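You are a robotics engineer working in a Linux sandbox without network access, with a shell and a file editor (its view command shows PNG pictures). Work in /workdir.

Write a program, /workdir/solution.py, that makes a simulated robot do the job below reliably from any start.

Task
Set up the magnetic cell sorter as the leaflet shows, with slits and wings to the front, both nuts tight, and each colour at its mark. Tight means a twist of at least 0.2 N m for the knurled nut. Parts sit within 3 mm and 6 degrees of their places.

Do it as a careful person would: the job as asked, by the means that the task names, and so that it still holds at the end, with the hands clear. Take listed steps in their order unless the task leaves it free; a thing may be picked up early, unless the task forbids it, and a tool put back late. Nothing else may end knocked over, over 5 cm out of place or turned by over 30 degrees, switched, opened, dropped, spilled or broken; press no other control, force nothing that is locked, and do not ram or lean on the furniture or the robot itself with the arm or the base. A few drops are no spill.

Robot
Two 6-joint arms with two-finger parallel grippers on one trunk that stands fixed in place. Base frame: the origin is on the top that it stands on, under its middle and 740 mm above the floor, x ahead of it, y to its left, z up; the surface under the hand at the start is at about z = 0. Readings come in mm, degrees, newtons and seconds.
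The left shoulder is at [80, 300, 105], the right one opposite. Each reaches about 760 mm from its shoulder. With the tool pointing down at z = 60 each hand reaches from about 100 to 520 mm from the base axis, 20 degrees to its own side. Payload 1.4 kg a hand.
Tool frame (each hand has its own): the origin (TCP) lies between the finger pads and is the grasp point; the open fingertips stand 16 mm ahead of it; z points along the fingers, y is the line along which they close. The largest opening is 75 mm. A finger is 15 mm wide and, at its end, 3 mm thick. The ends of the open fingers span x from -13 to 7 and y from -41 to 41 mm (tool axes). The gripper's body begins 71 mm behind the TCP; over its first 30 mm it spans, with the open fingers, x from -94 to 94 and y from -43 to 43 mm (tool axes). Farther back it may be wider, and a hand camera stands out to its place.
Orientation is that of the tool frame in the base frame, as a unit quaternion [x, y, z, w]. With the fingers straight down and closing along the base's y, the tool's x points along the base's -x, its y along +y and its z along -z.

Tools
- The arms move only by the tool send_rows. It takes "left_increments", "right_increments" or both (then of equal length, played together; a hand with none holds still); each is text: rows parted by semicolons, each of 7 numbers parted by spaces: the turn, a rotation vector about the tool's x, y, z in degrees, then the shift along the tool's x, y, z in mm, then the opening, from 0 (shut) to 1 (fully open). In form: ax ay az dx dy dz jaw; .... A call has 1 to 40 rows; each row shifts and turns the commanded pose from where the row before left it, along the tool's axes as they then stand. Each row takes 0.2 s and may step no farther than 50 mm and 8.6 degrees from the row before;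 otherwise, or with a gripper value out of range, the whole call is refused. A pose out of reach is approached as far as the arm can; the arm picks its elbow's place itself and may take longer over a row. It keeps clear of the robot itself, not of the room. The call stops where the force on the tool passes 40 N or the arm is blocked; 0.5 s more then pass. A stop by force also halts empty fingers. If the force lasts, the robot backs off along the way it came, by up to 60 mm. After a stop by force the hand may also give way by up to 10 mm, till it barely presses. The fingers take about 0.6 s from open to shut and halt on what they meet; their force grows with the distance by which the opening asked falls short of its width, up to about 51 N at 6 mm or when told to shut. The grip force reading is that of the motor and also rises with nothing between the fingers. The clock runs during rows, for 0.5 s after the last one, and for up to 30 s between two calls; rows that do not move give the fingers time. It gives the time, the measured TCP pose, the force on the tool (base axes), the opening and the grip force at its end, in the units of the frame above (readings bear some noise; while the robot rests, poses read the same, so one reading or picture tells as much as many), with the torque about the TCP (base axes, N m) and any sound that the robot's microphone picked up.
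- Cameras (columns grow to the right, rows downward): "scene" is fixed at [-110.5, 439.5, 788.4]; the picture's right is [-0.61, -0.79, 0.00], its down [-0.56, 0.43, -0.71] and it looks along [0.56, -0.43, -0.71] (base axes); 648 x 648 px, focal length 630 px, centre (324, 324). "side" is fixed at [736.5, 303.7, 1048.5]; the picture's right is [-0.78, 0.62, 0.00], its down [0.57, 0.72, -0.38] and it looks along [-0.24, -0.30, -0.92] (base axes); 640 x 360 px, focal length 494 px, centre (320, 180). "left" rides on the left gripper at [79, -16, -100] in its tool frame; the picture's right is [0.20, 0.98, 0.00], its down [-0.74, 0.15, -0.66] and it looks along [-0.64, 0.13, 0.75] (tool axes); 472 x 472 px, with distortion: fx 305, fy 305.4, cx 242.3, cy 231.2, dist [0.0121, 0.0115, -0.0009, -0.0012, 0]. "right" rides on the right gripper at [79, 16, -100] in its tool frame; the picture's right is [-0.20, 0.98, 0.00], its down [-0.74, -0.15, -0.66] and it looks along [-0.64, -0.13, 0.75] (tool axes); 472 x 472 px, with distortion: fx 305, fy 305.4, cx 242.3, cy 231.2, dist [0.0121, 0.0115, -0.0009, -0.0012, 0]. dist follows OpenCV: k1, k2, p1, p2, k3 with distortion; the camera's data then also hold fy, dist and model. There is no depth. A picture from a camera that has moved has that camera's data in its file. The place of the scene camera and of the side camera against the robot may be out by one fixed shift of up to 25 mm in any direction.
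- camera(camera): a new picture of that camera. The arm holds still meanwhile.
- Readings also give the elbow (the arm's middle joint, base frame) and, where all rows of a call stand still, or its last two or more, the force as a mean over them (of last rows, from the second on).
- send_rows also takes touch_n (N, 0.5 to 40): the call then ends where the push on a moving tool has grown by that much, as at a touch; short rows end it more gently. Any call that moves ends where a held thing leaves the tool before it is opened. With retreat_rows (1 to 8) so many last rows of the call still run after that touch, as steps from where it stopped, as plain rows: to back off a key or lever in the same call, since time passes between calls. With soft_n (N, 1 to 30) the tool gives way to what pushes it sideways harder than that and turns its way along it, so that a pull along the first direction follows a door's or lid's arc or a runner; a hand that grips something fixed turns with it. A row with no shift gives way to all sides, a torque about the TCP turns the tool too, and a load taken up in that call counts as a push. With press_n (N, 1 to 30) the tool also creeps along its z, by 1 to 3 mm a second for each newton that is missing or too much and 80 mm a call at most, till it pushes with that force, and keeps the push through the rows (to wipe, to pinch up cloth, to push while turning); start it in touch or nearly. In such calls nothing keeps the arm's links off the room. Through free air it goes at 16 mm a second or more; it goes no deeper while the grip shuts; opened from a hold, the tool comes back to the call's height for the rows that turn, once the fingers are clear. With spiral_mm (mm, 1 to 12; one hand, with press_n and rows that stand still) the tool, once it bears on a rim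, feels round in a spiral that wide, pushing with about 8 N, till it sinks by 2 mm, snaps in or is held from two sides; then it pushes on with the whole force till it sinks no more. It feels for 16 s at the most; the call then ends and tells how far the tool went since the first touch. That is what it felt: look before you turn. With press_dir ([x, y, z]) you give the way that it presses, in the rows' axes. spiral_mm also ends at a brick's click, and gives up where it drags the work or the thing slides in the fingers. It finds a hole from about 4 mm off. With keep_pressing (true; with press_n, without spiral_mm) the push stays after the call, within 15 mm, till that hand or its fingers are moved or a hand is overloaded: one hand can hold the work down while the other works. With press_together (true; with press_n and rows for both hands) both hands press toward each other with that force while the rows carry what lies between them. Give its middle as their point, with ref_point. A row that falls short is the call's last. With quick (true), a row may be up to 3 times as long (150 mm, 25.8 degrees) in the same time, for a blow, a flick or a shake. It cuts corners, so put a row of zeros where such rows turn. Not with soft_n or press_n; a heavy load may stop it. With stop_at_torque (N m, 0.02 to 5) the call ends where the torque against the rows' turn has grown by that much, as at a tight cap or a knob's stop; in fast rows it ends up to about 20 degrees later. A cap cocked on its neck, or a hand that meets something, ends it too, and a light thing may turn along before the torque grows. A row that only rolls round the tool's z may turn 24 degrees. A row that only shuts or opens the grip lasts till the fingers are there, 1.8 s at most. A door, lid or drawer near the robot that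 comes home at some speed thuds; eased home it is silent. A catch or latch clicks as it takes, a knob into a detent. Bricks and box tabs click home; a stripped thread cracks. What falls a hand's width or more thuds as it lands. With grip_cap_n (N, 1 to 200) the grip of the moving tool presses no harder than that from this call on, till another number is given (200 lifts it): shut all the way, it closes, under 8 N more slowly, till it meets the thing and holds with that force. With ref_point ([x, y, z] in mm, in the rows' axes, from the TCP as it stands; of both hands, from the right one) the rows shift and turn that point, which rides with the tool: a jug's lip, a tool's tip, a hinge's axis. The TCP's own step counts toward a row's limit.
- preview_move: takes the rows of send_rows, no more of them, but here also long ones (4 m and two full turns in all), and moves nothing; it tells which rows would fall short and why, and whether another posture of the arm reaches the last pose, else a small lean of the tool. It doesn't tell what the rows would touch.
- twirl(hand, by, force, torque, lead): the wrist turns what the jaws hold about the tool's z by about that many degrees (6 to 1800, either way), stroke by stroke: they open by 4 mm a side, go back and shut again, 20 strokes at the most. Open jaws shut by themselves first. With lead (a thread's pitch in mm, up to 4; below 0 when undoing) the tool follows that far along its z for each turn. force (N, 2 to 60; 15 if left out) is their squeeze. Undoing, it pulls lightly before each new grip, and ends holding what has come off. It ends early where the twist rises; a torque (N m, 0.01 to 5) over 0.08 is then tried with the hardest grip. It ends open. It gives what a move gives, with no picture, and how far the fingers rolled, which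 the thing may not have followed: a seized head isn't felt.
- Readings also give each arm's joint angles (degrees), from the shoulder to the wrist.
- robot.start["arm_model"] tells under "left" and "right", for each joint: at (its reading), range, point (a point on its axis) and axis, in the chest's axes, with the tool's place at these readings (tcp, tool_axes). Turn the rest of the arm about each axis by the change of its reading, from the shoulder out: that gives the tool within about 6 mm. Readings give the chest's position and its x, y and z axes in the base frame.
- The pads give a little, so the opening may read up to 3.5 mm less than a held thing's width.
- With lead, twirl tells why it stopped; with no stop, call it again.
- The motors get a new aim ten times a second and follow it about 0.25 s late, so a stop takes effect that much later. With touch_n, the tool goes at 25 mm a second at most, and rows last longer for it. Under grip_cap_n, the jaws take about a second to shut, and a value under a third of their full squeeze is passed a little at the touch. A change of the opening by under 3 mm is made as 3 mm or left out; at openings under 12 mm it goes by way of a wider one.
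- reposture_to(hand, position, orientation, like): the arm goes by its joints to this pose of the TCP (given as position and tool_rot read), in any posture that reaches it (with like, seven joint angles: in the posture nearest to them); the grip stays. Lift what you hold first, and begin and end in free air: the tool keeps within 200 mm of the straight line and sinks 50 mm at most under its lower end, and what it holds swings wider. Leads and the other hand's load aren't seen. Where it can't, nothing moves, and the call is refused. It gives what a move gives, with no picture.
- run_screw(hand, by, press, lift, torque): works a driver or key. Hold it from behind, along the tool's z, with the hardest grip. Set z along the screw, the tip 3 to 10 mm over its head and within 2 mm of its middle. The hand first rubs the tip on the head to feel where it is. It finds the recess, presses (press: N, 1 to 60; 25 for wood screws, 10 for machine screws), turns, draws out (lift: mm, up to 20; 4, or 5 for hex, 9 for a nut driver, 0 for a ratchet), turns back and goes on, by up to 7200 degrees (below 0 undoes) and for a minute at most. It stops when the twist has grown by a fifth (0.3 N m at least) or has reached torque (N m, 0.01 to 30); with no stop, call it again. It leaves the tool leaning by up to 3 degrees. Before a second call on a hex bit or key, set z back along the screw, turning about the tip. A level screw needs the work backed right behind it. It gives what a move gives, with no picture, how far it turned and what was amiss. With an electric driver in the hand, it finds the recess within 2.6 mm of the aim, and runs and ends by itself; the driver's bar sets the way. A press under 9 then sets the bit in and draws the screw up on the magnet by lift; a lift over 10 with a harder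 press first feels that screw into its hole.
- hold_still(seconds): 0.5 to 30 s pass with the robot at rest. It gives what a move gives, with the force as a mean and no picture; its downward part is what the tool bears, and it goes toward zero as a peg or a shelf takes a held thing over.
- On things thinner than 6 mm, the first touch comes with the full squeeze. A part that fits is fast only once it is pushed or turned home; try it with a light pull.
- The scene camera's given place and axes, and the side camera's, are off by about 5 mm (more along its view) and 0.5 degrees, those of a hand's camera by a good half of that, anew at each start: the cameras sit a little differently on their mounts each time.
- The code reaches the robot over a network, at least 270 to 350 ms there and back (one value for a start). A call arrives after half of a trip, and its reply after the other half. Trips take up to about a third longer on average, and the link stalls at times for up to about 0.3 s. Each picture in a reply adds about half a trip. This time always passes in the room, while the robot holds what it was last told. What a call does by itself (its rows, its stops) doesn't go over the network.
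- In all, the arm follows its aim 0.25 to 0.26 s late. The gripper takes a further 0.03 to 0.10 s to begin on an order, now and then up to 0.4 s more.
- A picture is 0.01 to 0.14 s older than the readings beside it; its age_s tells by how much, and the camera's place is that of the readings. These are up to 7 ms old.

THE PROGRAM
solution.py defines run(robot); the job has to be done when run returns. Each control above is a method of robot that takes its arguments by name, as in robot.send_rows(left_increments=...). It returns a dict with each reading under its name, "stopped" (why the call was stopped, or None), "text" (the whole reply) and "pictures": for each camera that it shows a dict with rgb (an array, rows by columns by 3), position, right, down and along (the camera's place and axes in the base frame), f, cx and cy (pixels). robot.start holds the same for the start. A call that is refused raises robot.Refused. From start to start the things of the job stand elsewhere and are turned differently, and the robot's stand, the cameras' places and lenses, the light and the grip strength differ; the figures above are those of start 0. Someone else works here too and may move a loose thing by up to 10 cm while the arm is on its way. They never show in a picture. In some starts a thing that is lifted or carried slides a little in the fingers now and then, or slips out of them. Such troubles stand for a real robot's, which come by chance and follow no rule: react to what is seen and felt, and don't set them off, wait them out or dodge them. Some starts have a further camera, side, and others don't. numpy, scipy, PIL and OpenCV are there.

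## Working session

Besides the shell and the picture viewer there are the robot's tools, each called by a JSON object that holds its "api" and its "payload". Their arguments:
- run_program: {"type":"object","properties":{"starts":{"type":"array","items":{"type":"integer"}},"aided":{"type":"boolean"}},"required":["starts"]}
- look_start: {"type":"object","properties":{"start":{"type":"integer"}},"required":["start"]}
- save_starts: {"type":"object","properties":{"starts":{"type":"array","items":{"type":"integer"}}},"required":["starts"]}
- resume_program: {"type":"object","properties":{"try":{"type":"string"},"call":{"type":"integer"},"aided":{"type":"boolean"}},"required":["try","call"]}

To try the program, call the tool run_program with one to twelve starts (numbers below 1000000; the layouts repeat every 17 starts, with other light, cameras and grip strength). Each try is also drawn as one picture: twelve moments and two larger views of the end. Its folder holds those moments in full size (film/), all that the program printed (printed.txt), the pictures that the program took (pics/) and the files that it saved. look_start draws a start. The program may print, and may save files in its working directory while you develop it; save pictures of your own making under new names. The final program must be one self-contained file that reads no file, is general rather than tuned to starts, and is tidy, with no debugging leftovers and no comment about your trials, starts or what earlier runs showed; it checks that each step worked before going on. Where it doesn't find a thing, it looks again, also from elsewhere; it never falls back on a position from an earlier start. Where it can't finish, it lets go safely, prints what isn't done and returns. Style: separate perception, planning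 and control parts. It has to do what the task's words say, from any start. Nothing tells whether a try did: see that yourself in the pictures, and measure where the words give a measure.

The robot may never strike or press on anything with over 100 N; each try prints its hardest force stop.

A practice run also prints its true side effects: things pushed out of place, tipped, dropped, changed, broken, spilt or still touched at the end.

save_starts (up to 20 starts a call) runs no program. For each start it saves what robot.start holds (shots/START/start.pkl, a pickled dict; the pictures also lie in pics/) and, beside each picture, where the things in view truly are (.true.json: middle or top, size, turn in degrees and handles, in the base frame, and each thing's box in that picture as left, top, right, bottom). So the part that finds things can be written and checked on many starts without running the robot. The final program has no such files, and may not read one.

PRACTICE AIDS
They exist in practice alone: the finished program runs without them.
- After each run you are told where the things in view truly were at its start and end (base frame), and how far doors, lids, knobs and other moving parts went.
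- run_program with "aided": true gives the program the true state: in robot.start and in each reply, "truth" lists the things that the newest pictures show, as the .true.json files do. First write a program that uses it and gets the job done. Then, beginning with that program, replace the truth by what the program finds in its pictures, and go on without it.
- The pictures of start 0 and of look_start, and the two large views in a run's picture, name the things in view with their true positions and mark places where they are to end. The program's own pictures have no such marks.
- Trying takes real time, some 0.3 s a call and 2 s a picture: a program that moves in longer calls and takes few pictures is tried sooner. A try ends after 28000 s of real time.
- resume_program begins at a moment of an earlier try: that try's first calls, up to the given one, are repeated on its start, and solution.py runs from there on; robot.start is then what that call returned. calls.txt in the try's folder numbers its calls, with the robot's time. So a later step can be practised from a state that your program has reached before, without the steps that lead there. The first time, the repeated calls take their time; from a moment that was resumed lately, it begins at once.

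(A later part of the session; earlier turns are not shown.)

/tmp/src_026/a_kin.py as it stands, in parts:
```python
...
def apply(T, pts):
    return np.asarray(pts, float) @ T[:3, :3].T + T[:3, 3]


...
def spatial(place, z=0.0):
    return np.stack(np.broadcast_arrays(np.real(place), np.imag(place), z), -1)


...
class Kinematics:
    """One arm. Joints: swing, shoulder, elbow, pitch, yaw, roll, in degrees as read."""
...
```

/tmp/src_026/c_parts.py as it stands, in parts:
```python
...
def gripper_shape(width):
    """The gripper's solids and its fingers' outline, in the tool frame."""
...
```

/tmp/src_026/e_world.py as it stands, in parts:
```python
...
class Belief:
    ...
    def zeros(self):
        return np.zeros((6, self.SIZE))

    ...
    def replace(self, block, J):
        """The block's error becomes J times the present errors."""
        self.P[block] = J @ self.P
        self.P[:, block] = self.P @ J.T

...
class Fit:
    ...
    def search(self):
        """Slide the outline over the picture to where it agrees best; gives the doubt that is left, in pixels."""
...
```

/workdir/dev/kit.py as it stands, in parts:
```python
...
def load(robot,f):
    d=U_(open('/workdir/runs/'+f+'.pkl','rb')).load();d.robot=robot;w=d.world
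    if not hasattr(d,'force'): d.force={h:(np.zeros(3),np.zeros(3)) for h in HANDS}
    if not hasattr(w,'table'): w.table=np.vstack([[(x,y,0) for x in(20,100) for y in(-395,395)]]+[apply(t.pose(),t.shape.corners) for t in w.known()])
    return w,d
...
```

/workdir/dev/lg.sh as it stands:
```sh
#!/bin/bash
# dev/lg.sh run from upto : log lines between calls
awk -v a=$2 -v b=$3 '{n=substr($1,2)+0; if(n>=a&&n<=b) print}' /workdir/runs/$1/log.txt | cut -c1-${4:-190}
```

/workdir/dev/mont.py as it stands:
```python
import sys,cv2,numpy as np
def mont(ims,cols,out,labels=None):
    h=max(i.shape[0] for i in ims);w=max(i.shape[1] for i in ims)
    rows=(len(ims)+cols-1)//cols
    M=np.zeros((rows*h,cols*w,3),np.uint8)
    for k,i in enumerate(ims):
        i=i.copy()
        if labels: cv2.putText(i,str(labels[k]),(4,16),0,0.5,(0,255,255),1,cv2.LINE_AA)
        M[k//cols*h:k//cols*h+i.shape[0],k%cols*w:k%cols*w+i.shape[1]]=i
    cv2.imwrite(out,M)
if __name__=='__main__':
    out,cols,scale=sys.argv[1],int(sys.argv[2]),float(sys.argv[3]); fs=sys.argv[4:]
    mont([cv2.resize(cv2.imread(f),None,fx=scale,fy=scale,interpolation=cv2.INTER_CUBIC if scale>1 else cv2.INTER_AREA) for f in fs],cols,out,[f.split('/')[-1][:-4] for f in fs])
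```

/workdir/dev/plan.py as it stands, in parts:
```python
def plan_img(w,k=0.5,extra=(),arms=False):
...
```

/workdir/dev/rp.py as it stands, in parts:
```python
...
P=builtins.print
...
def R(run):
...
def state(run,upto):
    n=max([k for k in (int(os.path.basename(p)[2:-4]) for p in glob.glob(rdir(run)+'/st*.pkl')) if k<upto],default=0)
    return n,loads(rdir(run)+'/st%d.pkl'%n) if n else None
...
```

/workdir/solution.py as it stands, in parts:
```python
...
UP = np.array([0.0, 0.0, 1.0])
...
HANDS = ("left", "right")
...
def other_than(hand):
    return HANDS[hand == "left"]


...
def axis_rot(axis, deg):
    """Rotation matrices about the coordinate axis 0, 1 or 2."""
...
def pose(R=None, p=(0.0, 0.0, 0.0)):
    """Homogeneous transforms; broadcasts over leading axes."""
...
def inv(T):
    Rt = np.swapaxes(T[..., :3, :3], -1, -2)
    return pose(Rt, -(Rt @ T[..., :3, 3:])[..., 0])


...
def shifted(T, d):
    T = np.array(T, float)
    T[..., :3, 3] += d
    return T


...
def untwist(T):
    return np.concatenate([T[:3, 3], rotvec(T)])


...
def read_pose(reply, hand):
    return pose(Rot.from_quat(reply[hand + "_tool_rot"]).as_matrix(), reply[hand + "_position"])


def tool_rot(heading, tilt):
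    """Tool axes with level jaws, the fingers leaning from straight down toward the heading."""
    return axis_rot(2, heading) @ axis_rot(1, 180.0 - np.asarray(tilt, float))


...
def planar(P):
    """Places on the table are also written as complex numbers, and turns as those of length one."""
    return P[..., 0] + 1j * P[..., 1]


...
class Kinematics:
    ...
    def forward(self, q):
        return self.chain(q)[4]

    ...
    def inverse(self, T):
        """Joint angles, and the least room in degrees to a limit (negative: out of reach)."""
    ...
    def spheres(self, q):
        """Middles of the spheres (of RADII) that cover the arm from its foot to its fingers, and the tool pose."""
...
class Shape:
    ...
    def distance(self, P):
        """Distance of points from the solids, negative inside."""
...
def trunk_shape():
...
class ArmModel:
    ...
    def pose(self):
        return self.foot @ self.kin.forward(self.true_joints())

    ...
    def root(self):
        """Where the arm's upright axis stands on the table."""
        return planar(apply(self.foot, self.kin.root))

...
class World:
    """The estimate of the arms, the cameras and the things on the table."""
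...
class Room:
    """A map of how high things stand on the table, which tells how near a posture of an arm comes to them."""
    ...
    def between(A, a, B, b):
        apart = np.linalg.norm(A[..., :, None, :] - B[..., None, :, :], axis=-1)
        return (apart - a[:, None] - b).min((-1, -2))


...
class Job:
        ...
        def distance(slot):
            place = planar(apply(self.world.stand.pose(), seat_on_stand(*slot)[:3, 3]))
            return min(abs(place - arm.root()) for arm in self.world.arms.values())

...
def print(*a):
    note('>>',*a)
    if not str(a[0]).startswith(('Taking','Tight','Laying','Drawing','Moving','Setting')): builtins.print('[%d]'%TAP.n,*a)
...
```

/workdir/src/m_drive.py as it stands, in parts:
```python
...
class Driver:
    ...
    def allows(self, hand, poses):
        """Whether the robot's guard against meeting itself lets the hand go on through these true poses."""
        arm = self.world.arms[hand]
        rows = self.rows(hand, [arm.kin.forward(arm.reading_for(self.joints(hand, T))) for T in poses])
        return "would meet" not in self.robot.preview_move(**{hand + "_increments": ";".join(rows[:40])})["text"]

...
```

```bash
cd /workdir && dev/lg.sh 026_start39 196 245 190 | cut -c1-170 | head -30; echo; dev/lg.sh 026_start41 100 130 190 | cut -c1-170 | head -12;  dev/lg.sh 026_start41 325 400 190 | grep -v "look s" | cut -c1-170 | head -40; echo;  dev/lg.sh 026_start40 70 100 190 | cut -c1-170 | head -12
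```

```text
[197 426s]   look right seen 2 missed [] | nut True err(-2 12 -0) stand None err(-4 7 0) yaw 1 (687.9 -102.2 -0.0)
[199 429s]   look right seen 2 missed [] | nut True err(-3 12 -0) stand None err(-4 6 0) yaw 1 (668.6 -91.3 -0.0)
[201 431s]   look right seen 3 missed [] | nut True err(-3 11 -0) stand None err(-4 7 0) yaw 1 (651.8 -83.3 -0.0)
[203 434s]   look right seen 3 missed [] | nut True err(-3 10 -0) stand None err(-4 7 0) yaw 1 (634.2 -73.0 -0.0)
[204 435s]   scraped (634 -73) -0 err(-3 10 -0) F (2 1 0)
[206 437s]   look scene seen 12 missed [] | nut True err(-3 9 -0) stand None err(-4 7 0) yaw 1 (634.1 -73.9 -0.0)
[207 437s]   look side seen 21 missed [] | nut True err(-3 9 -0) stand True err(-4 7 0) yaw 1 (634.2 -74.2 -0.0)
[209 442s]   look right seen 4 missed [] | nut True err(-3 9 -0) stand None err(-4 7 0) yaw 1 (634.2 -73.9 -0.0)
[211 448s]   look right seen 4 missed [] | nut True err(-3 9 -0) stand None err(-4 7 0) yaw 1 (634.1 -73.9 -0.0)
[211 448s]  locate nut True (634 -74 0) yaw -0 up 1.00 err(-3 9 0)
[211 448s] >> Moving the stand.
[211 448s]  tow right (98+10.4j) (478 155) 126 -> (399 182) 146
[211 448s]  grasp right stand (478 155 77) tilt 58 grip (98 10 62) q (62 54 57 17 120 22)
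[213 458s]   look right seen 1 missed ['stand'] | stand False err(-4 7 0) yaw 1
[213 458s] >> Trouble: the stand is not where it was expected.
[216 462s]   look scene seen 9 missed [] | stand None err(-4 7 0) yaw 1
[217 462s]   look side seen 16 missed [] | stand True err(-4 7 0) yaw 1
[219 468s]   look right seen 2 missed [] | stand True err(-4 7 0) yaw 1
[223 478s]   look left seen 5 missed [] | stand True err(-4 7 0) yaw 1
[223 478s]  locate stand True (478 155 0) yaw 126 up 1.00 err(-4 7 0) yaw 1
[223 478s] >> Moving the stand.
[223 478s]  tow right (98+10.4j) (478 155) 126 -> (399 182) 146
[223 478s]  grasp right stand (478 155 77) tilt 58 grip (98 10 62) q (62 54 57 17 120 22)
[226 491s]   look right seen 1 missed ['stand'] | stand False err(-4 7 0) yaw 1
[226 491s] >> Trouble: the stand is not where it was expected.
[229 495s]   look scene seen 10 missed [] | stand None err(-4 7 0) yaw 1
[230 495s]   look side seen 16 missed [] | stand True err(-4 7 0) yaw 1
[232 500s]   look right seen 2 missed [] | stand True err(-4 7 0) yaw 1
[234 503s]   look right seen 2 missed [] | stand True err(-4 7 0) yaw 1
[234 503s]  locate stand True (478 155 0) yaw 126 up 1.00 err(-4 7 0) yaw 1

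[106 229s]   look left seen 4 missed [] | rack True err(0 1 0) yaw -180 stand None err(2 -4 0) yaw 1
[106 229s] >> Moving the stand.
[106 229s]  tow left (98+10.4j) (522 -24) -173 -> (567 36) 146
[106 229s]  grasp left stand (522 -24 77) tilt 28 grip (98 10 98) q (45 35 65 53 97 15)
[109 239s]   look left seen 3 missed [] | stand True err(1 0 0) yaw 0
[114 246s]   shut 13.7
[116 254s]   drag miss (3.1 2.3 0.3 -3.5 -10.3 1.3) F (-21 6 -2)
[119 258s] STOP out of reach
[119 258s] >> Trouble: out of reach.
[121 260s] STOP out of reach
[122 260s]   look scene seen 21 missed [] | stand True err(3 -0 0) yaw -0
[123 260s]   look side seen 16 missed [] | stand True err(3 -0 0) yaw -0
[328 618s]   look left seen 5 missed [] | bar True err(2 0 -0) yaw -0 stand True err(2 -1 0) yaw -0
[328 618s] >> Laying the nut down for another grip.
[328 618s]  grasp right nut (672 -67 8) tilt 47 grip (-7 -2 17) q (22 61 48 25 94 5)
[332 627s]   look right seen 3 missed [] | nut True err(-107 -2 -0) stand None err(3 -1 0) yaw -0 (672.3 -67.2 -0.0)
[335 632s]   shut 25.5
[337 636s] STOP stopped in row 9 (right hand): the held thing left the tool; the commanded pose is now the measured one
[337 636s] >> Trouble: stopped in row 9 (right hand): the held thing left the tool; the commanded pose is now the measured one.
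[346 647s]   look right seen 2 missed [] | nut None  stand None err(2 -1 0) yaw -0
[348 651s]   look right seen 2 missed [] | nut None  stand None err(2 -1 0) yaw -0
[348 651s]  locate nut True (667 -17 17) yaw 70 up -1.00 err(-112 48 1)
[348 651s] >> Drawing the nut nearer.
[348 651s]  rake right nut tip tilt 56 (667 -17) 70 -> (588 -30) 70
[350 656s]   look right seen 2 missed [] | nut True err(-112 49 1) stand None err(2 -1 0) yaw -0 (666.9 -16.4 17.0)
[355 663s]   look right seen 2 missed [] | nut True err(-135 43 1) stand None err(2 -1 0) yaw -0 (644.4 -22.3 17.0)
[357 666s]   look right seen 2 missed [] | nut True err(-155 39 1) stand None err(2 -1 0) yaw -0 (624.4 -26.1 17.0)
[359 668s]   look right seen 2 missed [] | nut True err(-175 36 1) stand None err(2 -1 0) yaw -0 (604.4 -28.8 17.0)
[361 670s]   look right seen 3 missed [] | nut True err(-194 33 1) stand None err(2 -1 0) yaw -0 (585.6 -32.3 17.0)
[362 672s]   scraped (586 -32) 70 err(-194 33 1) F (5 2 0)
[367 678s]   look right seen 3 missed [] | nut True err(-194 33 1) stand None err(2 -1 0) yaw -0 (585.2 -32.3 17.0)
[369 684s]   look right seen 2 missed [] | nut True err(1 0 1) TILT 180 stand None err(2 -1 0) yaw -0 (585.2 -32.6 17.0)
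[369 684s]  locate nut True (586 -32 17) yaw -7 up -1.00 err(2 1 1) TILT 180
[369 684s] >> Laying the nut down for another grip.
[369 684s]  grasp right nut (586 -32 9) tilt 47 grip (11 -4 -0) q (27 42 83 9 93 4)
[371 692s]   look right seen 3 missed [] | nut True err(1 0 1) TILT 180 stand None err(2 -1 0) yaw -0 (585.6 -32.8 16.7)
[373 696s]   shut 25.1
[375 698s]  lay nut (237 -204) yaw -15
[376 703s] STOP stopped in row 20 (right hand): the held thing left the tool; the commanded pose is now the measured one
[376 703s] >> Trouble: stopped in row 20 (right hand): the held thing left the tool; the commanded pose is now the measured one.
[380 708s] STOP out of reach
[385 713s]   look right seen 3 missed [] | nut None  stand None err(2 -1 0) yaw -0
[387 718s]   look right seen 14 missed [] | nut None  stand True err(2 -1 0) yaw -0
[387 718s]  locate nut True (310 -216 -0) yaw 0 up 1.00 err(-469 -151 -0)
[387 718s] >> Taking the nut.
[387 718s]  grasp left nut (310 -216 8) tilt 35 grip (2 6 18) q (60 54 53 48 66 -39)
[390 730s]   look left seen 3 missed ['nut'] | nut False err(-469 -151 -0) stand None err(2 -1 0) yaw -0 (310.2 -216.2 -0.0)
[390 730s] >> Trouble: the nut is not where it was expected.
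[397 738s]   look left seen 4 missed [] | nut True err(-467 -143 -0) stand None err(2 -1 0) yaw -0 (311.9 -207.9 -0.0)
[399 743s]   look left seen 6 missed [] | nut True err(-472 -145 -0) stand None err(2 -1 0) yaw -0 (307.0 -209.9 -0.0)
[399 743s]  locate nut True (311 -213 17) yaw -86 up -1.00 err(-468 -148 1)
[399 743s] >> Laying the nut down for another grip.

[71 176s]   look left seen 5 missed [] | green strainer True err(2 2 -1) stand None err(2 2 0) yaw 0 (2.8 -0.1 22.9)
[77 185s]   look left seen 5 missed [] | green strainer True err(2 3 -0) stand None err(3 2 0) yaw 0
[77 185s] >> Setting the bar aside.
[77 185s]  grasp right bar (644 -11 15) tilt 44 grip (43 0 20) q (32 58 51 32 111 24)
[80 197s]   look right seen 4 missed [] | bar True err(1 3 0) yaw 0 stand None err(3 2 0) yaw 0
[83 203s]   shut 35.9
[85 207s]  lay bar (590 -50) yaw -120
[86 212s] STOP stopped in row 7 (right hand): the held thing left the tool; the commanded pose is now the measured one
[86 212s] >> Trouble: stopped in row 7 (right hand): the held thing left the tool; the commanded pose is now the measured one.
[91 218s]   look scene seen 15 missed [] | bar None  stand True err(2 2 0) yaw 0
[92 218s]   look side seen 18 missed [] | bar None  stand True err(2 2 0) yaw 0
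[95 224s]   look right seen 2 missed [] | bar None  stand None err(2 2 0) yaw 0
```

```bash
cd /workdir && dev/lg.sh 026_start34 730 860 190 | grep -v "look" | cut -c1-150 | grep "grasp\|locate" | head -30; cat > /tmp/c5.py <<'EOF'
exec(open('/workdir/dev/rp.py').read())
L=R('026_start34')
for k in range(740,860):
    if k in L and L[k][0]=='preview_move': P(k,L[k][2]['text'][:330].replace('\n',' '))
n,j=state('026_start34',745);cv2.imwrite('/tmp/a.png',plan_img(j.world))
EOF
OMP_NUM_THREADS=1 python /tmp/c5.py; sed -n 135,221p src/a_kin.py; grep -n "def trunk_shape" -A12 src/c_parts.py
```

```text
[743 1439s]  grasp left yellow strainer (75 -173 10) tilt 47 grip (-7 -0 11) q (80 27 104 14 56 -38)
[754 1466s]  locate column True (391 157 96) yaw -104 up 1.00 err(10 -1 -1) yaw -1
[754 1466s]  grasp right yellow strainer (75 -173 10) tilt 10 grip (-9 -0 17) q (72 -9 140 58 86 21)
[766 1491s]  locate column True (391 157 97) yaw -104 up 1.00 err(10 -1 -0) yaw -1
[766 1491s]  grasp left yellow strainer (75 -173 10) tilt 35 grip (-9 -0 13) q (83 32 91 31 65 -40)
[776 1511s]  locate column True (391 157 97) yaw -104 up 1.00 err(10 -1 -0) yaw -1
[776 1511s]  grasp right yellow strainer (75 -173 10) tilt 20 grip (-10 -0 15) q (69 2 135 62 83 17)
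[788 1536s]  locate column True (391 157 97) yaw -104 up 1.00 err(10 -1 -0) yaw -1
[788 1536s]  grasp left yellow strainer (75 -173 10) tilt 35 grip (-9 -0 13) q (83 32 91 31 65 -40)
[798 1556s]  locate column True (391 157 97) yaw -104 up 1.00 err(10 -1 -0) yaw -1
[798 1556s]  grasp right yellow strainer (75 -173 10) tilt 10 grip (-9 -0 17) q (72 -9 140 58 86 21)
[810 1582s]  locate column True (391 157 97) yaw -104 up 1.00 err(10 -1 -0) yaw -1
[810 1582s]  grasp left yellow strainer (75 -173 10) tilt 47 grip (-7 -0 11) q (80 27 104 14 55 -38)
[820 1604s]  locate column True (391 157 97) yaw -104 up 1.00 err(10 -1 -0) yaw -1
[820 1604s]  grasp right yellow strainer (75 -173 10) tilt 20 grip (-10 -0 15) q (69 2 135 62 83 18)
[832 1630s]  locate column True (391 157 97) yaw -104 up 1.00 err(10 -1 -0) yaw -1
[832 1630s]  grasp left yellow strainer (75 -173 10) tilt 35 grip (-9 -0 13) q (83 32 91 31 65 -40)
[842 1649s]  locate column True (391 157 97) yaw -104 up 1.00 err(10 -1 -0) yaw -1
[842 1649s]  grasp right yellow strainer (75 -173 10) tilt 10 grip (-9 -0 17) q (72 -9 140 58 86 21)
[854 1676s]  locate column True (391 157 97) yaw -104 up 1.00 err(10 -1 -0) yaw -1
[854 1676s]  grasp left yellow strainer (75 -173 10) tilt 47 grip (-7 -0 11) q (80 27 104 14 55 -38)
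746 left hand would fall short: row 1, 2 (row 1: the arm would meet the robot's body; short by 14.0 mm and 0.0 degrees; no clear posture reaches the last pose from here)
757 right hand would fall short: row 1, 2 (row 1: the arm would meet the robot's body; short by 24.0 mm and 0.0 degrees; no clear posture reaches the last pose from here)
768 left hand would fall short: row 1, 2 (row 1: the arm would meet the robot's body; short by 10.0 mm and 0.0 degrees; no clear posture reaches the last pose from here)
779 right hand would fall short: row 1, 2 (row 1: the arm would meet the robot's body; short by 21.0 mm and 0.0 degrees; no clear posture reaches the last pose from here)
790 left hand would fall short: row 1, 2 (row 1: the arm would meet the robot's body; short by 12.0 mm and 0.0 degrees; no clear posture reaches the last pose from here)
801 right hand would fall short: row 1, 2 (row 1: the arm would meet the robot's body; short by 24.0 mm and 1.0 degrees; no clear posture reaches the last pose from here)
812 left hand would fall short: row 2, 3 (row 2: the arm would meet the robot's body; short by 16.0 mm and 0.0 degrees; no clear posture reaches the last pose from here)
823 right hand would fall short: row 1, 2 (row 1: the arm would meet the robot's body; short by 21.0 mm and 0.0 degrees; no clear posture reaches the last pose from here)
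834 left hand would fall short: row 1, 2 (row 1: the arm would meet the robot's body; short by 13.0 mm and 0.0 degrees; no clear posture reaches the last pose from here)
845 right hand would fall short: row 1, 2 (row 1: the arm would meet the robot's body; short by 24.0 mm and 0.0 degrees; no clear posture reaches the last pose from here)
856 left hand would fall short: row 2, 3 (row 2: the arm would meet the robot's body; short by 14.0 mm and 0.0 degrees; no clear posture reaches the last pose from here)
    return pose(axis_rot(2, np.angle(turn, deg=True)), spatial(place))


# -------------------------------------------------------------- kinematics

class Kinematics:
    """One arm. Joints: swing, shoulder, elbow, pitch, yaw, roll, in degrees as read."""

    SHOULDER_OUT, UPPER, FORE, FORE_BEND = 20.0, 264.03, 252.24, 13.76
    WRIST, HAND, CRANK = 74.0, 166.3, 44.0
    LOW = np.array([-148.0, -88.0, 30.0, -88.0, 20.0, -118.0])
    HIGH = np.array([173.0, 118.0, 172.0, 88.0, 160.0, 118.0])
    STRETCH = np.array([0.0, 0.0, 8.0, 0.0, 0.0, 0.0])      # how much straighter the elbow may be for coarse work

    def __init__(self, hand):
        self.sign = 1.0 if hand == "right" else -1.0
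        self.root = np.array([60.0, -300.0 * self.sign, 105.0])

    def chain(self, q):
        """Shoulder, elbow, pitch joint and yaw joint as points, and the tool pose."""
        q = np.asarray(q, float)
        swing = axis_rot(2, self.sign * q[..., 0])
        shoulder = self.root + self.SHOULDER_OUT * swing[..., :, 0]
        elbow = shoulder + self.UPPER * (swing @ axis_rot(1, q[..., 1]))[..., :, 2]
        pitch = elbow + self.FORE * (swing @ axis_rot(1, q[..., 1] + q[..., 2] - self.FORE_BEND))[..., :, 2]
        R = swing @ axis_rot(1, q[..., 1] + q[..., 2] + q[..., 3])
        yaw = pitch + self.WRIST * R[..., :, 2]
        R = R @ axis_rot(0, self.sign * (q[..., 4] - 90.0)) @ axis_rot(2, self.sign * q[..., 5])
        return shoulder, elbow, pitch, yaw, pose(R, yaw + self.HAND * R[..., :, 2] + self.CRANK * R[..., :, 0])

    def forward(self, q):
        return self.chain(q)[4]

    def axes(self, q):
        """A point on each joint's axis, the axes' directions, and the tool pose."""
        shoulder, elbow, pitch, yaw, T = self.chain(q)
        level = axis_rot(2, self.sign * q[0])[:, 1]
        across = np.cross(level, (yaw - pitch) / self.WRIST)
        return (np.array([self.root, shoulder, elbow, pitch, yaw, yaw]),
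                np.array([self.sign * UP, level, level, level, self.sign * across, self.sign * T[:3, 2]]), T)

    def gravity(self, q, load=0.0):
        """Torque of the arm's weight and of a load (kg) about each joint, in N m."""
        at, along, T = self.axes(q)
        middles = np.array([(at[1] + at[2]) / 2, (at[2] + at[3]) / 2, (at[3] + 3 * at[4]) / 4,
                            apply(T, (-40.0, 0.0, -106.0)), T[:3, 3]])
        borne = np.array([1.47, 0.98, 0.47, 1.0, load]) * (np.array([1, 2, 3, 5, 5]) >= np.arange(6)[:, None])
        lever = borne @ middles - borne.sum(1)[:, None] * at
        return 9.81e-3 * (lever[:, 0] * along[:, 1] - lever[:, 1] * along[:, 0])

    def inverse(self, T):
        """Joint angles, and the least room in degrees to a limit (negative: out of reach)."""
        R = T[..., :3, :3]
        w = T[..., :3, 3] - self.HAND * R[..., :, 2] - self.CRANK * R[..., :, 0] - self.root
        swing = np.degrees(np.arctan2(w[..., 1], w[..., 0]))
        L = axis_rot(2, -swing) @ R
        total = np.degrees(np.arctan2(L[..., 0, 2], L[..., 2, 2]))
        total = np.where(total < -45.0, total + 360.0, total)
        yaw = -np.degrees(np.arcsin(np.clip(L[..., 1, 2], -1, 1)))
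        roll = np.degrees(np.arctan2(L[..., 1, 0], L[..., 1, 1]))
        r = np.hypot(w[..., 0], w[..., 1]) - self.SHOULDER_OUT - self.WRIST * np.sin(np.radians(total))
        h = w[..., 2] - self.WRIST * np.cos(np.radians(total))
        d = np.hypot(r, h)
        bend = np.arccos(np.clip((d * d - self.UPPER ** 2 - self.FORE ** 2) / (2 * self.UPPER * self.FORE), -1, 1))
        shoulder = np.degrees(np.arctan2(r, h) - np.arctan2(self.FORE * np.sin(bend), self.UPPER + self.FORE * np.cos(bend)))
        elbow = np.degrees(bend) + self.FORE_BEND
        q = np.stack([self.sign * swing, shoulder, elbow, total - shoulder - elbow,
                      90.0 + self.sign * yaw, self.sign * roll], -1)
        return q, self.room(q)

    def room(self, q):
        return np.minimum(q - self.LOW, self.HIGH - q).min(-1)

    RADII = np.array([50, 55, 42, 42, 42, 42, 50, 45, 40, 40, 40, 40, 42, 38, 42, 33, 33, 48, 48, 30, 22, 22.0])
    STATIC, LIMB, WRIST_ON = slice(0, 6), slice(2, 17), slice(13, None)

    def spheres(self, q):
        """Middles of the spheres (of RADII) that cover the arm from its foot to its fingers, and the tool pose."""
        shoulder, elbow, pitch, yaw, T = self.chain(q)
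        level = axis_rot(2, self.sign * np.asarray(q)[..., 0])[..., :, 1]
        bend = elbow + 0.057 * (pitch - elbow) + 0.231 * np.cross(pitch - elbow, level)
        motor = yaw + 68.0 * np.cross(yaw - pitch, level) / self.WRIST
        hand = np.array([(-44, 0, -135), (-44, 0, -100), (-41, -32, -72), (-41, 32, -72), (-12, 0, -20),
                         (35, 9 * self.sign, -121), (86, 17.5 * self.sign, -108)], float)
        points = ([shoulder * (1, 1, 0.35)] + [shoulder + s * (elbow - shoulder) for s in np.linspace(0, 1, 6)]
                  + [bend + s * (pitch - bend) for s in np.linspace(0, 1, 6)] + [yaw, motor])
        return np.concatenate([np.stack(points, -2), carry(T, hand)], -2), T
149:def trunk_shape():
150-    s = Shape()
151-    s.drum(0, 0, 0, 45, 60)
152-    s.box((-160, -45, 0), (40, 45, 700))
153-    for y in (-300, 300):
154-        s.box((22, y - 102, 0), (98, y + 102, 6))
155-    return s
156-
157-
158-def limb_shape(kin, q):
159-    """The arm from its foot to the wrist, generously."""
160-    shoulder, elbow, pitch, yaw, T = kin.chain(q)
161-    joints = [kin.root * (1, 1, 0), shoulder, elbow, pitch, yaw, apply(T, (-kin.CRANK, 0, -130))]
```

View /workdir/runs/026_start34/film.png

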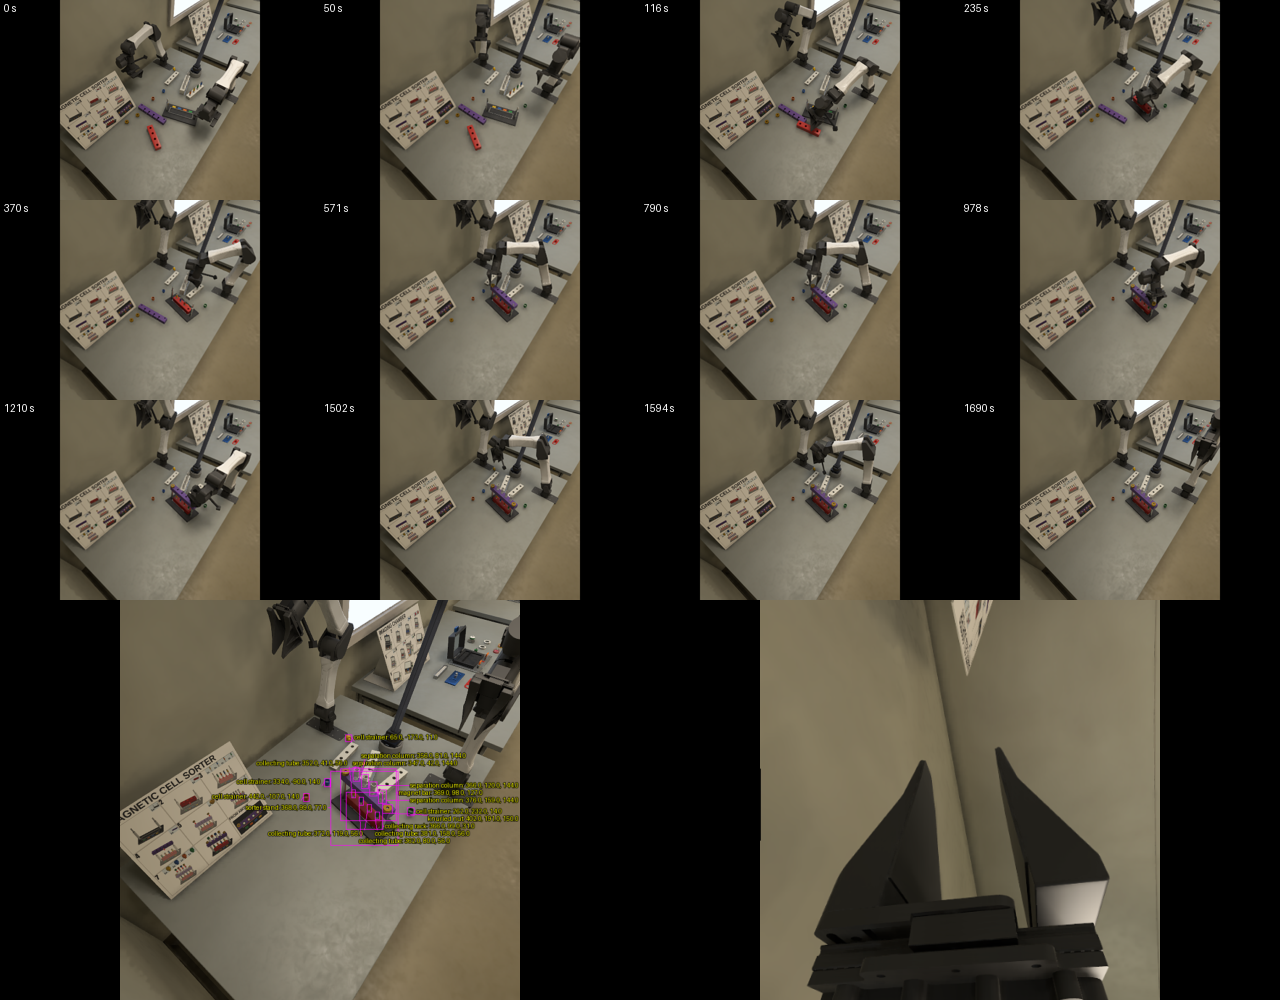

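```bash
cd /workdir && cat dev/x30.py; cat runs/025_start0/printed.txt | cut -c1-200 | head -90
```

```text
def run(robot):
    import pickle
    w=World(robot.start);arm=w.arms['left'];kin=arm.kin;rng=np.random.default_rng(1);T0=read_pose(robot.start,'left');out=[]
    other=w.arms['right'];theirs=other.kin.spheres(other.q)[0];trunk=trunk_shape()
    while len(out)<450:
        mode=len(out)%3
        p=np.array([rng.uniform(30,200),rng.uniform(-300,-60) if mode==0 else rng.uniform(-120,200) if mode==1 else rng.uniform(150,420),rng.uniform(10,80)])
        h=np.degrees(np.arctan2(p[1]-300,p[0]-80))+rng.uniform(-70,70)
        T=pose(tool_rot(h,rng.uniform(-40,47)),p);q,slack=kin.inverse(T)
        if slack<4: continue
        B,_=kin.spheres(q);R=kin.RADII
        g=[(trunk.distance(B[2:])-R[2:]).min(),Room.between(B,R,theirs[:2],R[:2]),Room.between(B[13:],R[13:],B[:6],R[:6])]
        if min(g)<-12 or min(g[0],g[1]-20,g[2])>35: continue
        q0=kin.inverse(T0)[0];qs=[q0,np.array([q[0],-10,80,80,90,0.]),(q+np.array([q[0],-10,80,80,90,0.]))/2,q]
        Ts=[T0]+[kin.forward(x) for x in [(qs[0]+qs[1])/2]+qs[1:]]
        rows=[" ".join("%.3f"%v for v in (*s[3:],*s[:3],.5)) for s in (untwist(inv(A)@B_) for A,B_ in zip(Ts,Ts[1:]))]
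        try: t=robot.preview_move(left_increments=';'.join(rows))['text']
        except robot.Refused as e: t='REF '+str(e)
        out.append((q,g,t))
    pickle.dump(out,open('prev.pkl','wb'));print(out[0][2],out[1][2])
every row is in reach every row is in reach
```

```bash
cd /workdir && cat > dev/x31.py <<'EOF'

def run(robot):
    import pickle
    w=World(robot.start);rng=np.random.default_rng(1);out=[];trunk=trunk_shape()
    while len(out)<700:
        hand=HANDS[len(out)%3==0];arm=w.arms[hand];kin=arm.kin;T0=read_pose(robot.start,hand);other=w.arms[other_than(hand)];theirs=other.kin.spheres(other.q)[0]
        tip=np.array([rng.uniform(20,135),rng.uniform(-205,-145),rng.choice([3,3,3,12,22,35])])
        h=np.angle(planar(tip)-arm.root(),deg=True)+rng.uniform(-110,110);roll=rng.choice([0,0,0,90,-90]);op=rng.choice([0,37]) if roll==0 else 0
        Rm=tool_rot(h,rng.uniform(-40,60))@axis_rot(2,roll)
        T=pose(Rm,tip-Rm[:,2]*15.3);q,slack=kin.inverse(T)
        if slack<4: continue
        B,_=kin.spheres(q);R=kin.RADII
        if (B[13:,2]-R[13:]*.6).min()<0: continue
        g=[(trunk.distance(B[2:19])-R[2:19]).min(),Room.between(B,R,theirs[:2],R[:2]),Room.between(B[13:],R[13:],B[:6],R[:6])]
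        if min(g[0]-12,g[1]-12,g[2]-9)<0: continue
        q0=kin.inverse(T0)[0];qs=[q0,np.array([q[0],-10,80,80,90,0.]),(q+np.array([q[0],-10,80,80,90,0.]))/2,q]
        Ts=[T0]+[kin.forward(x) for x in [(qs[0]+qs[1])/2]+qs[1:3]]+[shifted(T,40*UP),T]
        rows=[" ".join("%.3f"%v for v in (*s[3:],*s[:3],op/75)) for s in (untwist(inv(A)@B_) for A,B_ in zip(Ts,Ts[1:]))]
        try: t=robot.preview_move(**{hand+'_increments':';'.join(rows)})['text']
        except robot.Refused as e: t='REF '+str(e)
        out.append((hand,op,q,g,t))
    pickle.dump(out,open('prev.pkl','wb'));print(out[0][-1],out[1][-1])
EOF
cat src/[a-y]_*.py dev/x31.py > solution.py
```

```text
(no output)
```

{"api": "run_program", "payload": {"starts": [0], "aided": true}}

```text
start 0: the program ran to its end; ended at 236 s after 700 calls; force stops 0; side effects: none; picture: runs/027_start0/film.png
truly, at the start (base frame, mm): sorter stand middle [425.0, 128.0, 77.0], turned -73.0 degrees; collecting rack middle [677.0, 92.0, 18.0], turned -120.0 degrees; magnet bar middle [551.0, -29.0, 15.0], turned 91.0 degrees; collecting tube middle [166.0, 109.0, 42.0], turned 172.0 degrees; separation column middle [242.0, 34.0, 52.0], turned -163.0 degrees; cell strainer middle [262.0, 232.0, 14.0], turned -66.0 degrees; collecting tube middle [253.0, 96.0, 42.0], turned 172.0 degrees; separation column middle [200.0, 21.0, 52.0], turned -163.0 degrees; cell strainer middle [442.0, -107.0, 14.0], turned -176.0 degrees; collecting tube middle [122.0, 115.0, 42.0], turned 172.0 degrees; separation column middle [158.0, 9.0, 52.0], turned -163.0 degrees; cell strainer middle [334.0, -90.0, 14.0], turned -155.0 degrees; collecting tube middle [209.0, 102.0, 42.0], turned 172.0 degrees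; separation column middle [116.0, -4.0, 52.0], turned -163.0 degrees; cell strainer middle [65.0, -173.0, 11.0], turned 142.0 degrees; knurled nut middle [701.0, -124.0, 8.0], turned -166.0 degrees
truly, at the end (base frame, mm): sorter stand middle [425.0, 128.0, 77.0], turned -73.0 degrees; collecting rack middle [677.0, 92.0, 18.0], turned -120.0 degrees; magnet bar middle [551.0, -29.0, 15.0], turned 91.0 degrees; collecting tube middle [166.0, 109.0, 42.0], turned 172.0 degrees; separation column middle [242.0, 34.0, 52.0], turned -163.0 degrees; cell strainer middle [262.0, 232.0, 14.0], turned -66.0 degrees; collecting tube middle [253.0, 96.0, 42.0], turned 172.0 degrees; separation column middle [200.0, 21.0, 52.0], turned -163.0 degrees; cell strainer middle [442.0, -107.0, 14.0], turned -176.0 degrees; collecting tube middle [122.0, 115.0, 42.0], turned 172.0 degrees; separation column middle [158.0, 9.0, 52.0], turned -163.0 degrees; cell strainer middle [334.0, -90.0, 14.0], turned -155.0 degrees; collecting tube middle [209.0, 102.0, 42.0], turned 172.0 degrees; separation column middle [116.0, -4.0, 52.0], turned -163.0 degrees; cell strainer middle [65.0, -173.0, 11.0], turned 142.0 degrees; knurled nut middle [701.0, -124.0, 8.0], turned -166.0 degrees
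right hand would fall short: row 5 (row 5: the arm would meet the robot's body; short by 26.0 mm and 0.0 degrees; no clear posture reaches the last pose from here) every row is in reach
```

```bash
cd /workdir && cat > /tmp/g1.py <<'EOF'
exec(open('/workdir/dev/rp.py').read())
import re
from scipy.optimize import differential_evolution
D=pickle.load(open('runs/027_start0/prev.pkl','rb'))
rows=[]
for hand,op,q,g,t in D:
    m=re.search(r'short: row ([\d, ]+) \(row \d: (.*?); short by ([\d.]+)',t)
    k=Kinematics(hand);T=k.forward(q);tip=apply(T,(0,0,15.3))
    rows.append((hand,op,q,T,tip,m and m.group(1),m and m.group(2),float(m.group(3)) if m else 0))
P(Counter((r[0],r[5],r[6]) for r in rows))
for hand in HANDS:
  for z in (3,12,22,35):
    im=np.full((260,480,3),255,np.uint8)
    for r in rows:
        if r[0]==hand and abs(r[4][2]-z)<1 and r[5] in (None,'5','4, 5'):
            cv2.circle(im,(int((r[4][0]-18)*4),int((r[4][1]+207)*4)),4,(0,160,0) if r[5] is None else (0,0,255),-1 if r[1] else 1)
    cv2.rectangle(im,(16,-5),(320,36),(0,0,0),1);cv2.putText(im,f'{hand} z{z}',(380,20),0,.5,(0,0,0));cv2.rectangle(im,(0,0),(479,259),(128,128,128))
    globals().setdefault('IM',[]).append(im)
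cv2.imwrite('/tmp/a.png',np.hstack([np.vstack(IM[:4]),np.vstack(IM[4:])]))
pickle.dump(rows,open('/tmp/rows.pkl','wb'))
EOF
OMP_NUM_THREADS=1 python /tmp/g1.py
```

```text
Counter({('left', None, None): 325, ('right', None, None): 139, ('left', '5', "the arm would meet the robot's body"): 80, ('right', '5', "the arm would meet the robot's body"): 57, ('left', '4, 5', "the arm would meet the robot's body"): 33, ('right', '4, 5', "the arm would meet the robot's body"): 31, ('left', '4', 'joint 4 at its end (1 is at the shoulder)'): 14, ('left', '4', 'the arm would meet the other arm'): 5, ('left', '4, 5', 'joint 4 at its end (1 is at the shoulder)'): 4, ('right', '4', 'joint 4 at its end (1 is at the shoulder)'): 3, ('left', '4', "the arm would meet the robot's body"): 3, ('right', '2, 3, 5', "the arm would meet the robot's body"): 2, ('left', '4, 5', 'the arm would meet the other arm'): 2, ('right', '2, 3, 4, 5', "the arm would meet the robot's body"): 2})
```

View /tmp/a.png

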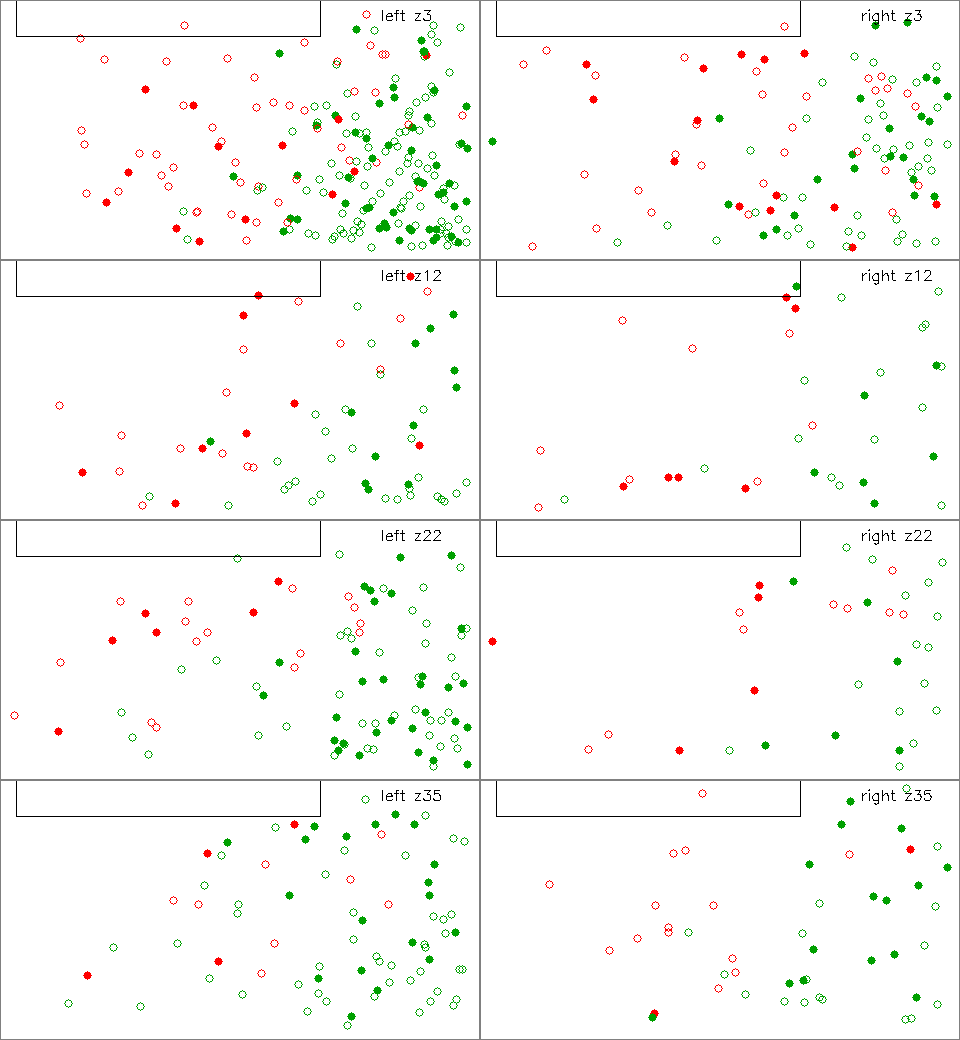

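```bash
cd /workdir && cat > /tmp/g2.py <<'EOF'
exec(open('/workdir/dev/rp.py').read())
rows=pickle.load(open('/tmp/rows.pkl','rb'))
ok=[r for r in rows if r[5] is None];bad=[r for r in rows if r[5]=='5']
def feats(r,short=0):
    k=Kinematics(r[0]);q=k.inverse(shifted(r[3],short*UP))[0];B,T=k.spheres(q);return B,T
# lowest point of each sphere, boundary poses
for hand in HANDS:
    A=np.array([feats(r)[0] for r in ok if r[0]==hand]);Bd=np.array([feats(r,r[7])[0] for r in bad if r[0]==hand]);Bb=np.array([feats(r)[0] for r in bad if r[0]==hand])
    P(hand,'min z ok',A[:,13:,2].min(0),'\n  boundary z',np.percentile(Bd[:,13:,2],[10,50,90],axis=0))
# carve with the hand's corner points
g=np.stack(np.meshgrid(np.arange(-80,260,8.),np.arange(-400,40,8.),np.arange(0,260,8.),indexing='ij'),-1).reshape(-1,3)
def dist(r,short=0):
    B,T=feats(r,short);d=np.full(len(g),1e3);near=np.linalg.norm(g-apply(T,(0,0,-80)),axis=1)<210
    sh=gripper_shape(int(r[1]));d[near]=sh.distance(apply(inv(T),g[near]))
    for b,R_ in zip(B[13:17],Kinematics.RADII[13:17]): d=np.minimum(d,np.linalg.norm(g-b,axis=1)-R_)
    for b,R_ in zip(B[20:],Kinematics.RADII[20:]): d=np.minimum(d,np.linalg.norm(g-b,axis=1)-R_)
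    return d
free=np.min([dist(r) for r in ok],0)
votes=np.zeros(len(g));expl=[]
for r in bad:
    d=dist(r);hit=(d<free-3)&(d<35);votes+=hit;expl.append(hit)
expl=np.array(expl);left=np.ones(len(bad),bool)
for _ in range(8):
    k=expl[left].sum(0).argmax();P(g[k],'free %.0f'%free[k],'explains',expl[left,k].sum(),Counter(r[0] for r,e,l in zip(bad,expl[:,k],left) if e and l));left&=~expl[:,k]
P(left.sum(),len(bad))
EOF
OMP_NUM_THREADS=1 python /tmp/g2.py; grep -n "def gripper_shape" -A22 src/c_parts.py
```

```text
left min z ok [112.32 101.41  89.86  63.05  38.23  30.57  22.33  61.87  14.11] 
  boundary z [[143.19 180.47 123.48 101.27 106.73  58.77  49.19 109.11  61.54]
 [186.81 211.9  161.81 132.51 124.24  92.38  65.13 133.35 128.23]
 [213.74 239.48 190.14 165.3  145.03 145.03  91.58 169.21 160.84]]
right min z ok [106.4   62.41  89.89  63.07  36.8   30.04  22.34  75.16  61.14] 
  boundary z [[171.2  133.39 146.76 119.9   95.71  95.08  52.75 143.78 126.53]
 [200.5  187.31 171.53 139.71 123.22 118.03  76.53 174.7  163.33]
 [229.15 231.62 198.38 163.97 140.26 136.98  88.98 196.04 206.55]]
[  48. -184.    8.] free 19 explains 20 Counter({'left': 16, 'right': 4})
[  72. -232.   56.] free 35 explains 13 Counter({'right': 10, 'left': 3})
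[ -24. -152.  176.] free 28 explains 8 Counter({'right': 6, 'left': 2})
[ 136. -144.   96.] free -14 explains 6 Counter({'left': 5, 'right': 1})
[ 160. -304.   96.] free 38 explains 6 Counter({'right': 4, 'left': 2})
[  8. -88. 144.] free -1 explains 5 Counter({'left': 3, 'right': 2})
[ 88. -88.   8.] free 19 explains 5 Counter({'left': 5})
[  32. -176.   56.] free 19 explains 4 Counter({'right': 2, 'left': 2})
70 137
127:def gripper_shape(width):
128-    """The gripper's solids and its fingers' outline, in the tool frame."""
129-    s = Shape()
130-    s.STEP = 1.5
131-    knuckle = [(6, 0, -12), (-31, 0, -12), (6, 7.7, -12), (-31, 7.7, -12)]
132-    tip = knuckle + [(6, 0, 15.3), (-7.5, 0, 15.3), (6, 3, 15.3), (-7.5, 3, 15.3)]
133-    root = knuckle + [(7, 23, -48), (9, 25, -70), (9, 3, -70), (-87, 3, -70), (-87, 25, -70)]
134-    for side in (-1, 1):
135-        at = lambda *points: (np.array(points, float) + (0, width / 2, 0)) * (1, side, 1)
136-        out = np.array([0.0, side, 0.0])
137-        s.hull(at(*tip))
138-        s.hull(at(*root))
139-        s.line(*at((5.58, 2.84, 15.13), (5.49, 7.66, -11.75)), out, "dark", trim=2)
140-        s.line(*at((5.49, 7.66, -11.75), (5.95, 21.13, -45)), out, "dark", trim=4)
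141-        s.line(*at((-7.03, -0.28, 15.13), (-57.6, 2.64, -42)), -out, "dark", trim=4)
142-        s.line(*at((5.58, 0.9, 15.13), (5.58, 1.8, 15.13)), UP, "dark", weight=3, trim=0)
143-    s.box((-87, -max(45, width / 2 + 33), -90), (5, max(45, width / 2 + 33), -62))
144-    s.drum(-44, 0, -166, -90, 31)
145-    return s
146-
147-
148-@lru_cache(maxsize=None)
149-def trunk_shape():
```

```bash
cd /workdir && cat > /tmp/g3.py <<'EOF'
exec(open('/workdir/dev/rp.py').read())
rows=pickle.load(open('/tmp/rows.pkl','rb'))
ok=[r for r in rows if r[5] is None];bad=[r for r in rows if r[5] in ('5','4, 5') and 'body' in r[6]]
P(np.percentile([r[7] for r in bad if r[5]=='5'],[10,30,50,70,90]))
g=np.stack(np.meshgrid(np.arange(-200,260,15.),np.arange(-480,140,15.),np.arange(-200,400,15.),indexing='ij'),-1).reshape(-1,3).astype(np.float32)
To=np.array([r[3] for r in ok]);Tb=np.array([r[3] for r in bad])
pts=[(x,y,z) for x in (-90,-44,0,44,86) for y in (0,) for z in (15,-30,-70,-110,-166)]
left=np.ones(len(bad),bool)
E=[]
for p in pts:
    a=apply(To,p) if False else (To[:,:3,:3]@np.array(p,float)+To[:,:3,3]);b=Tb[:,:3,:3]@np.array(p,float)+Tb[:,:3,3]
    from scipy.spatial.distance import cdist
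    free=cdist(g,a).min(1);E.append((p,free,cdist(g,b)<free[:,None]))
for _ in range(5):
    best=max(((e[2][:,left].sum(1).max(),i) for i,e in enumerate(E)));p,free,hit=E[best[1]];k=hit[:,left].sum(1).argmax()
    P(p,g[k],'free %.0f'%free[k],'explains',best[0],'of',left.sum(),Counter(r[0] for r,e,l in zip(bad,hit[k],left) if e and l));left&=~hit[k]
EOF
OMP_NUM_THREADS=1 python /tmp/g3.py
```

```text
[11. 18. 27. 34. 40.]
(-44, 0, -166) [  85. -180.   40.] free 154 explains 55 of 201 Counter({'left': 32, 'right': 23})
(86, 0, -70) [-140. -165.  385.] free 313 explains 28 of 146 Counter({'right': 22, 'left': 6})
(-44, 0, -70) [ 145. -165.   40.] free 37 explains 16 of 118 Counter({'left': 11, 'right': 5})
(-90, 0, 15) [-200. -255.  115.] free 235 explains 16 of 102 Counter({'left': 15, 'right': 1})
(86, 0, 15) [ -35. -180.  -35.] free 62 explains 10 of 86 Counter({'right': 6, 'left': 4})
```

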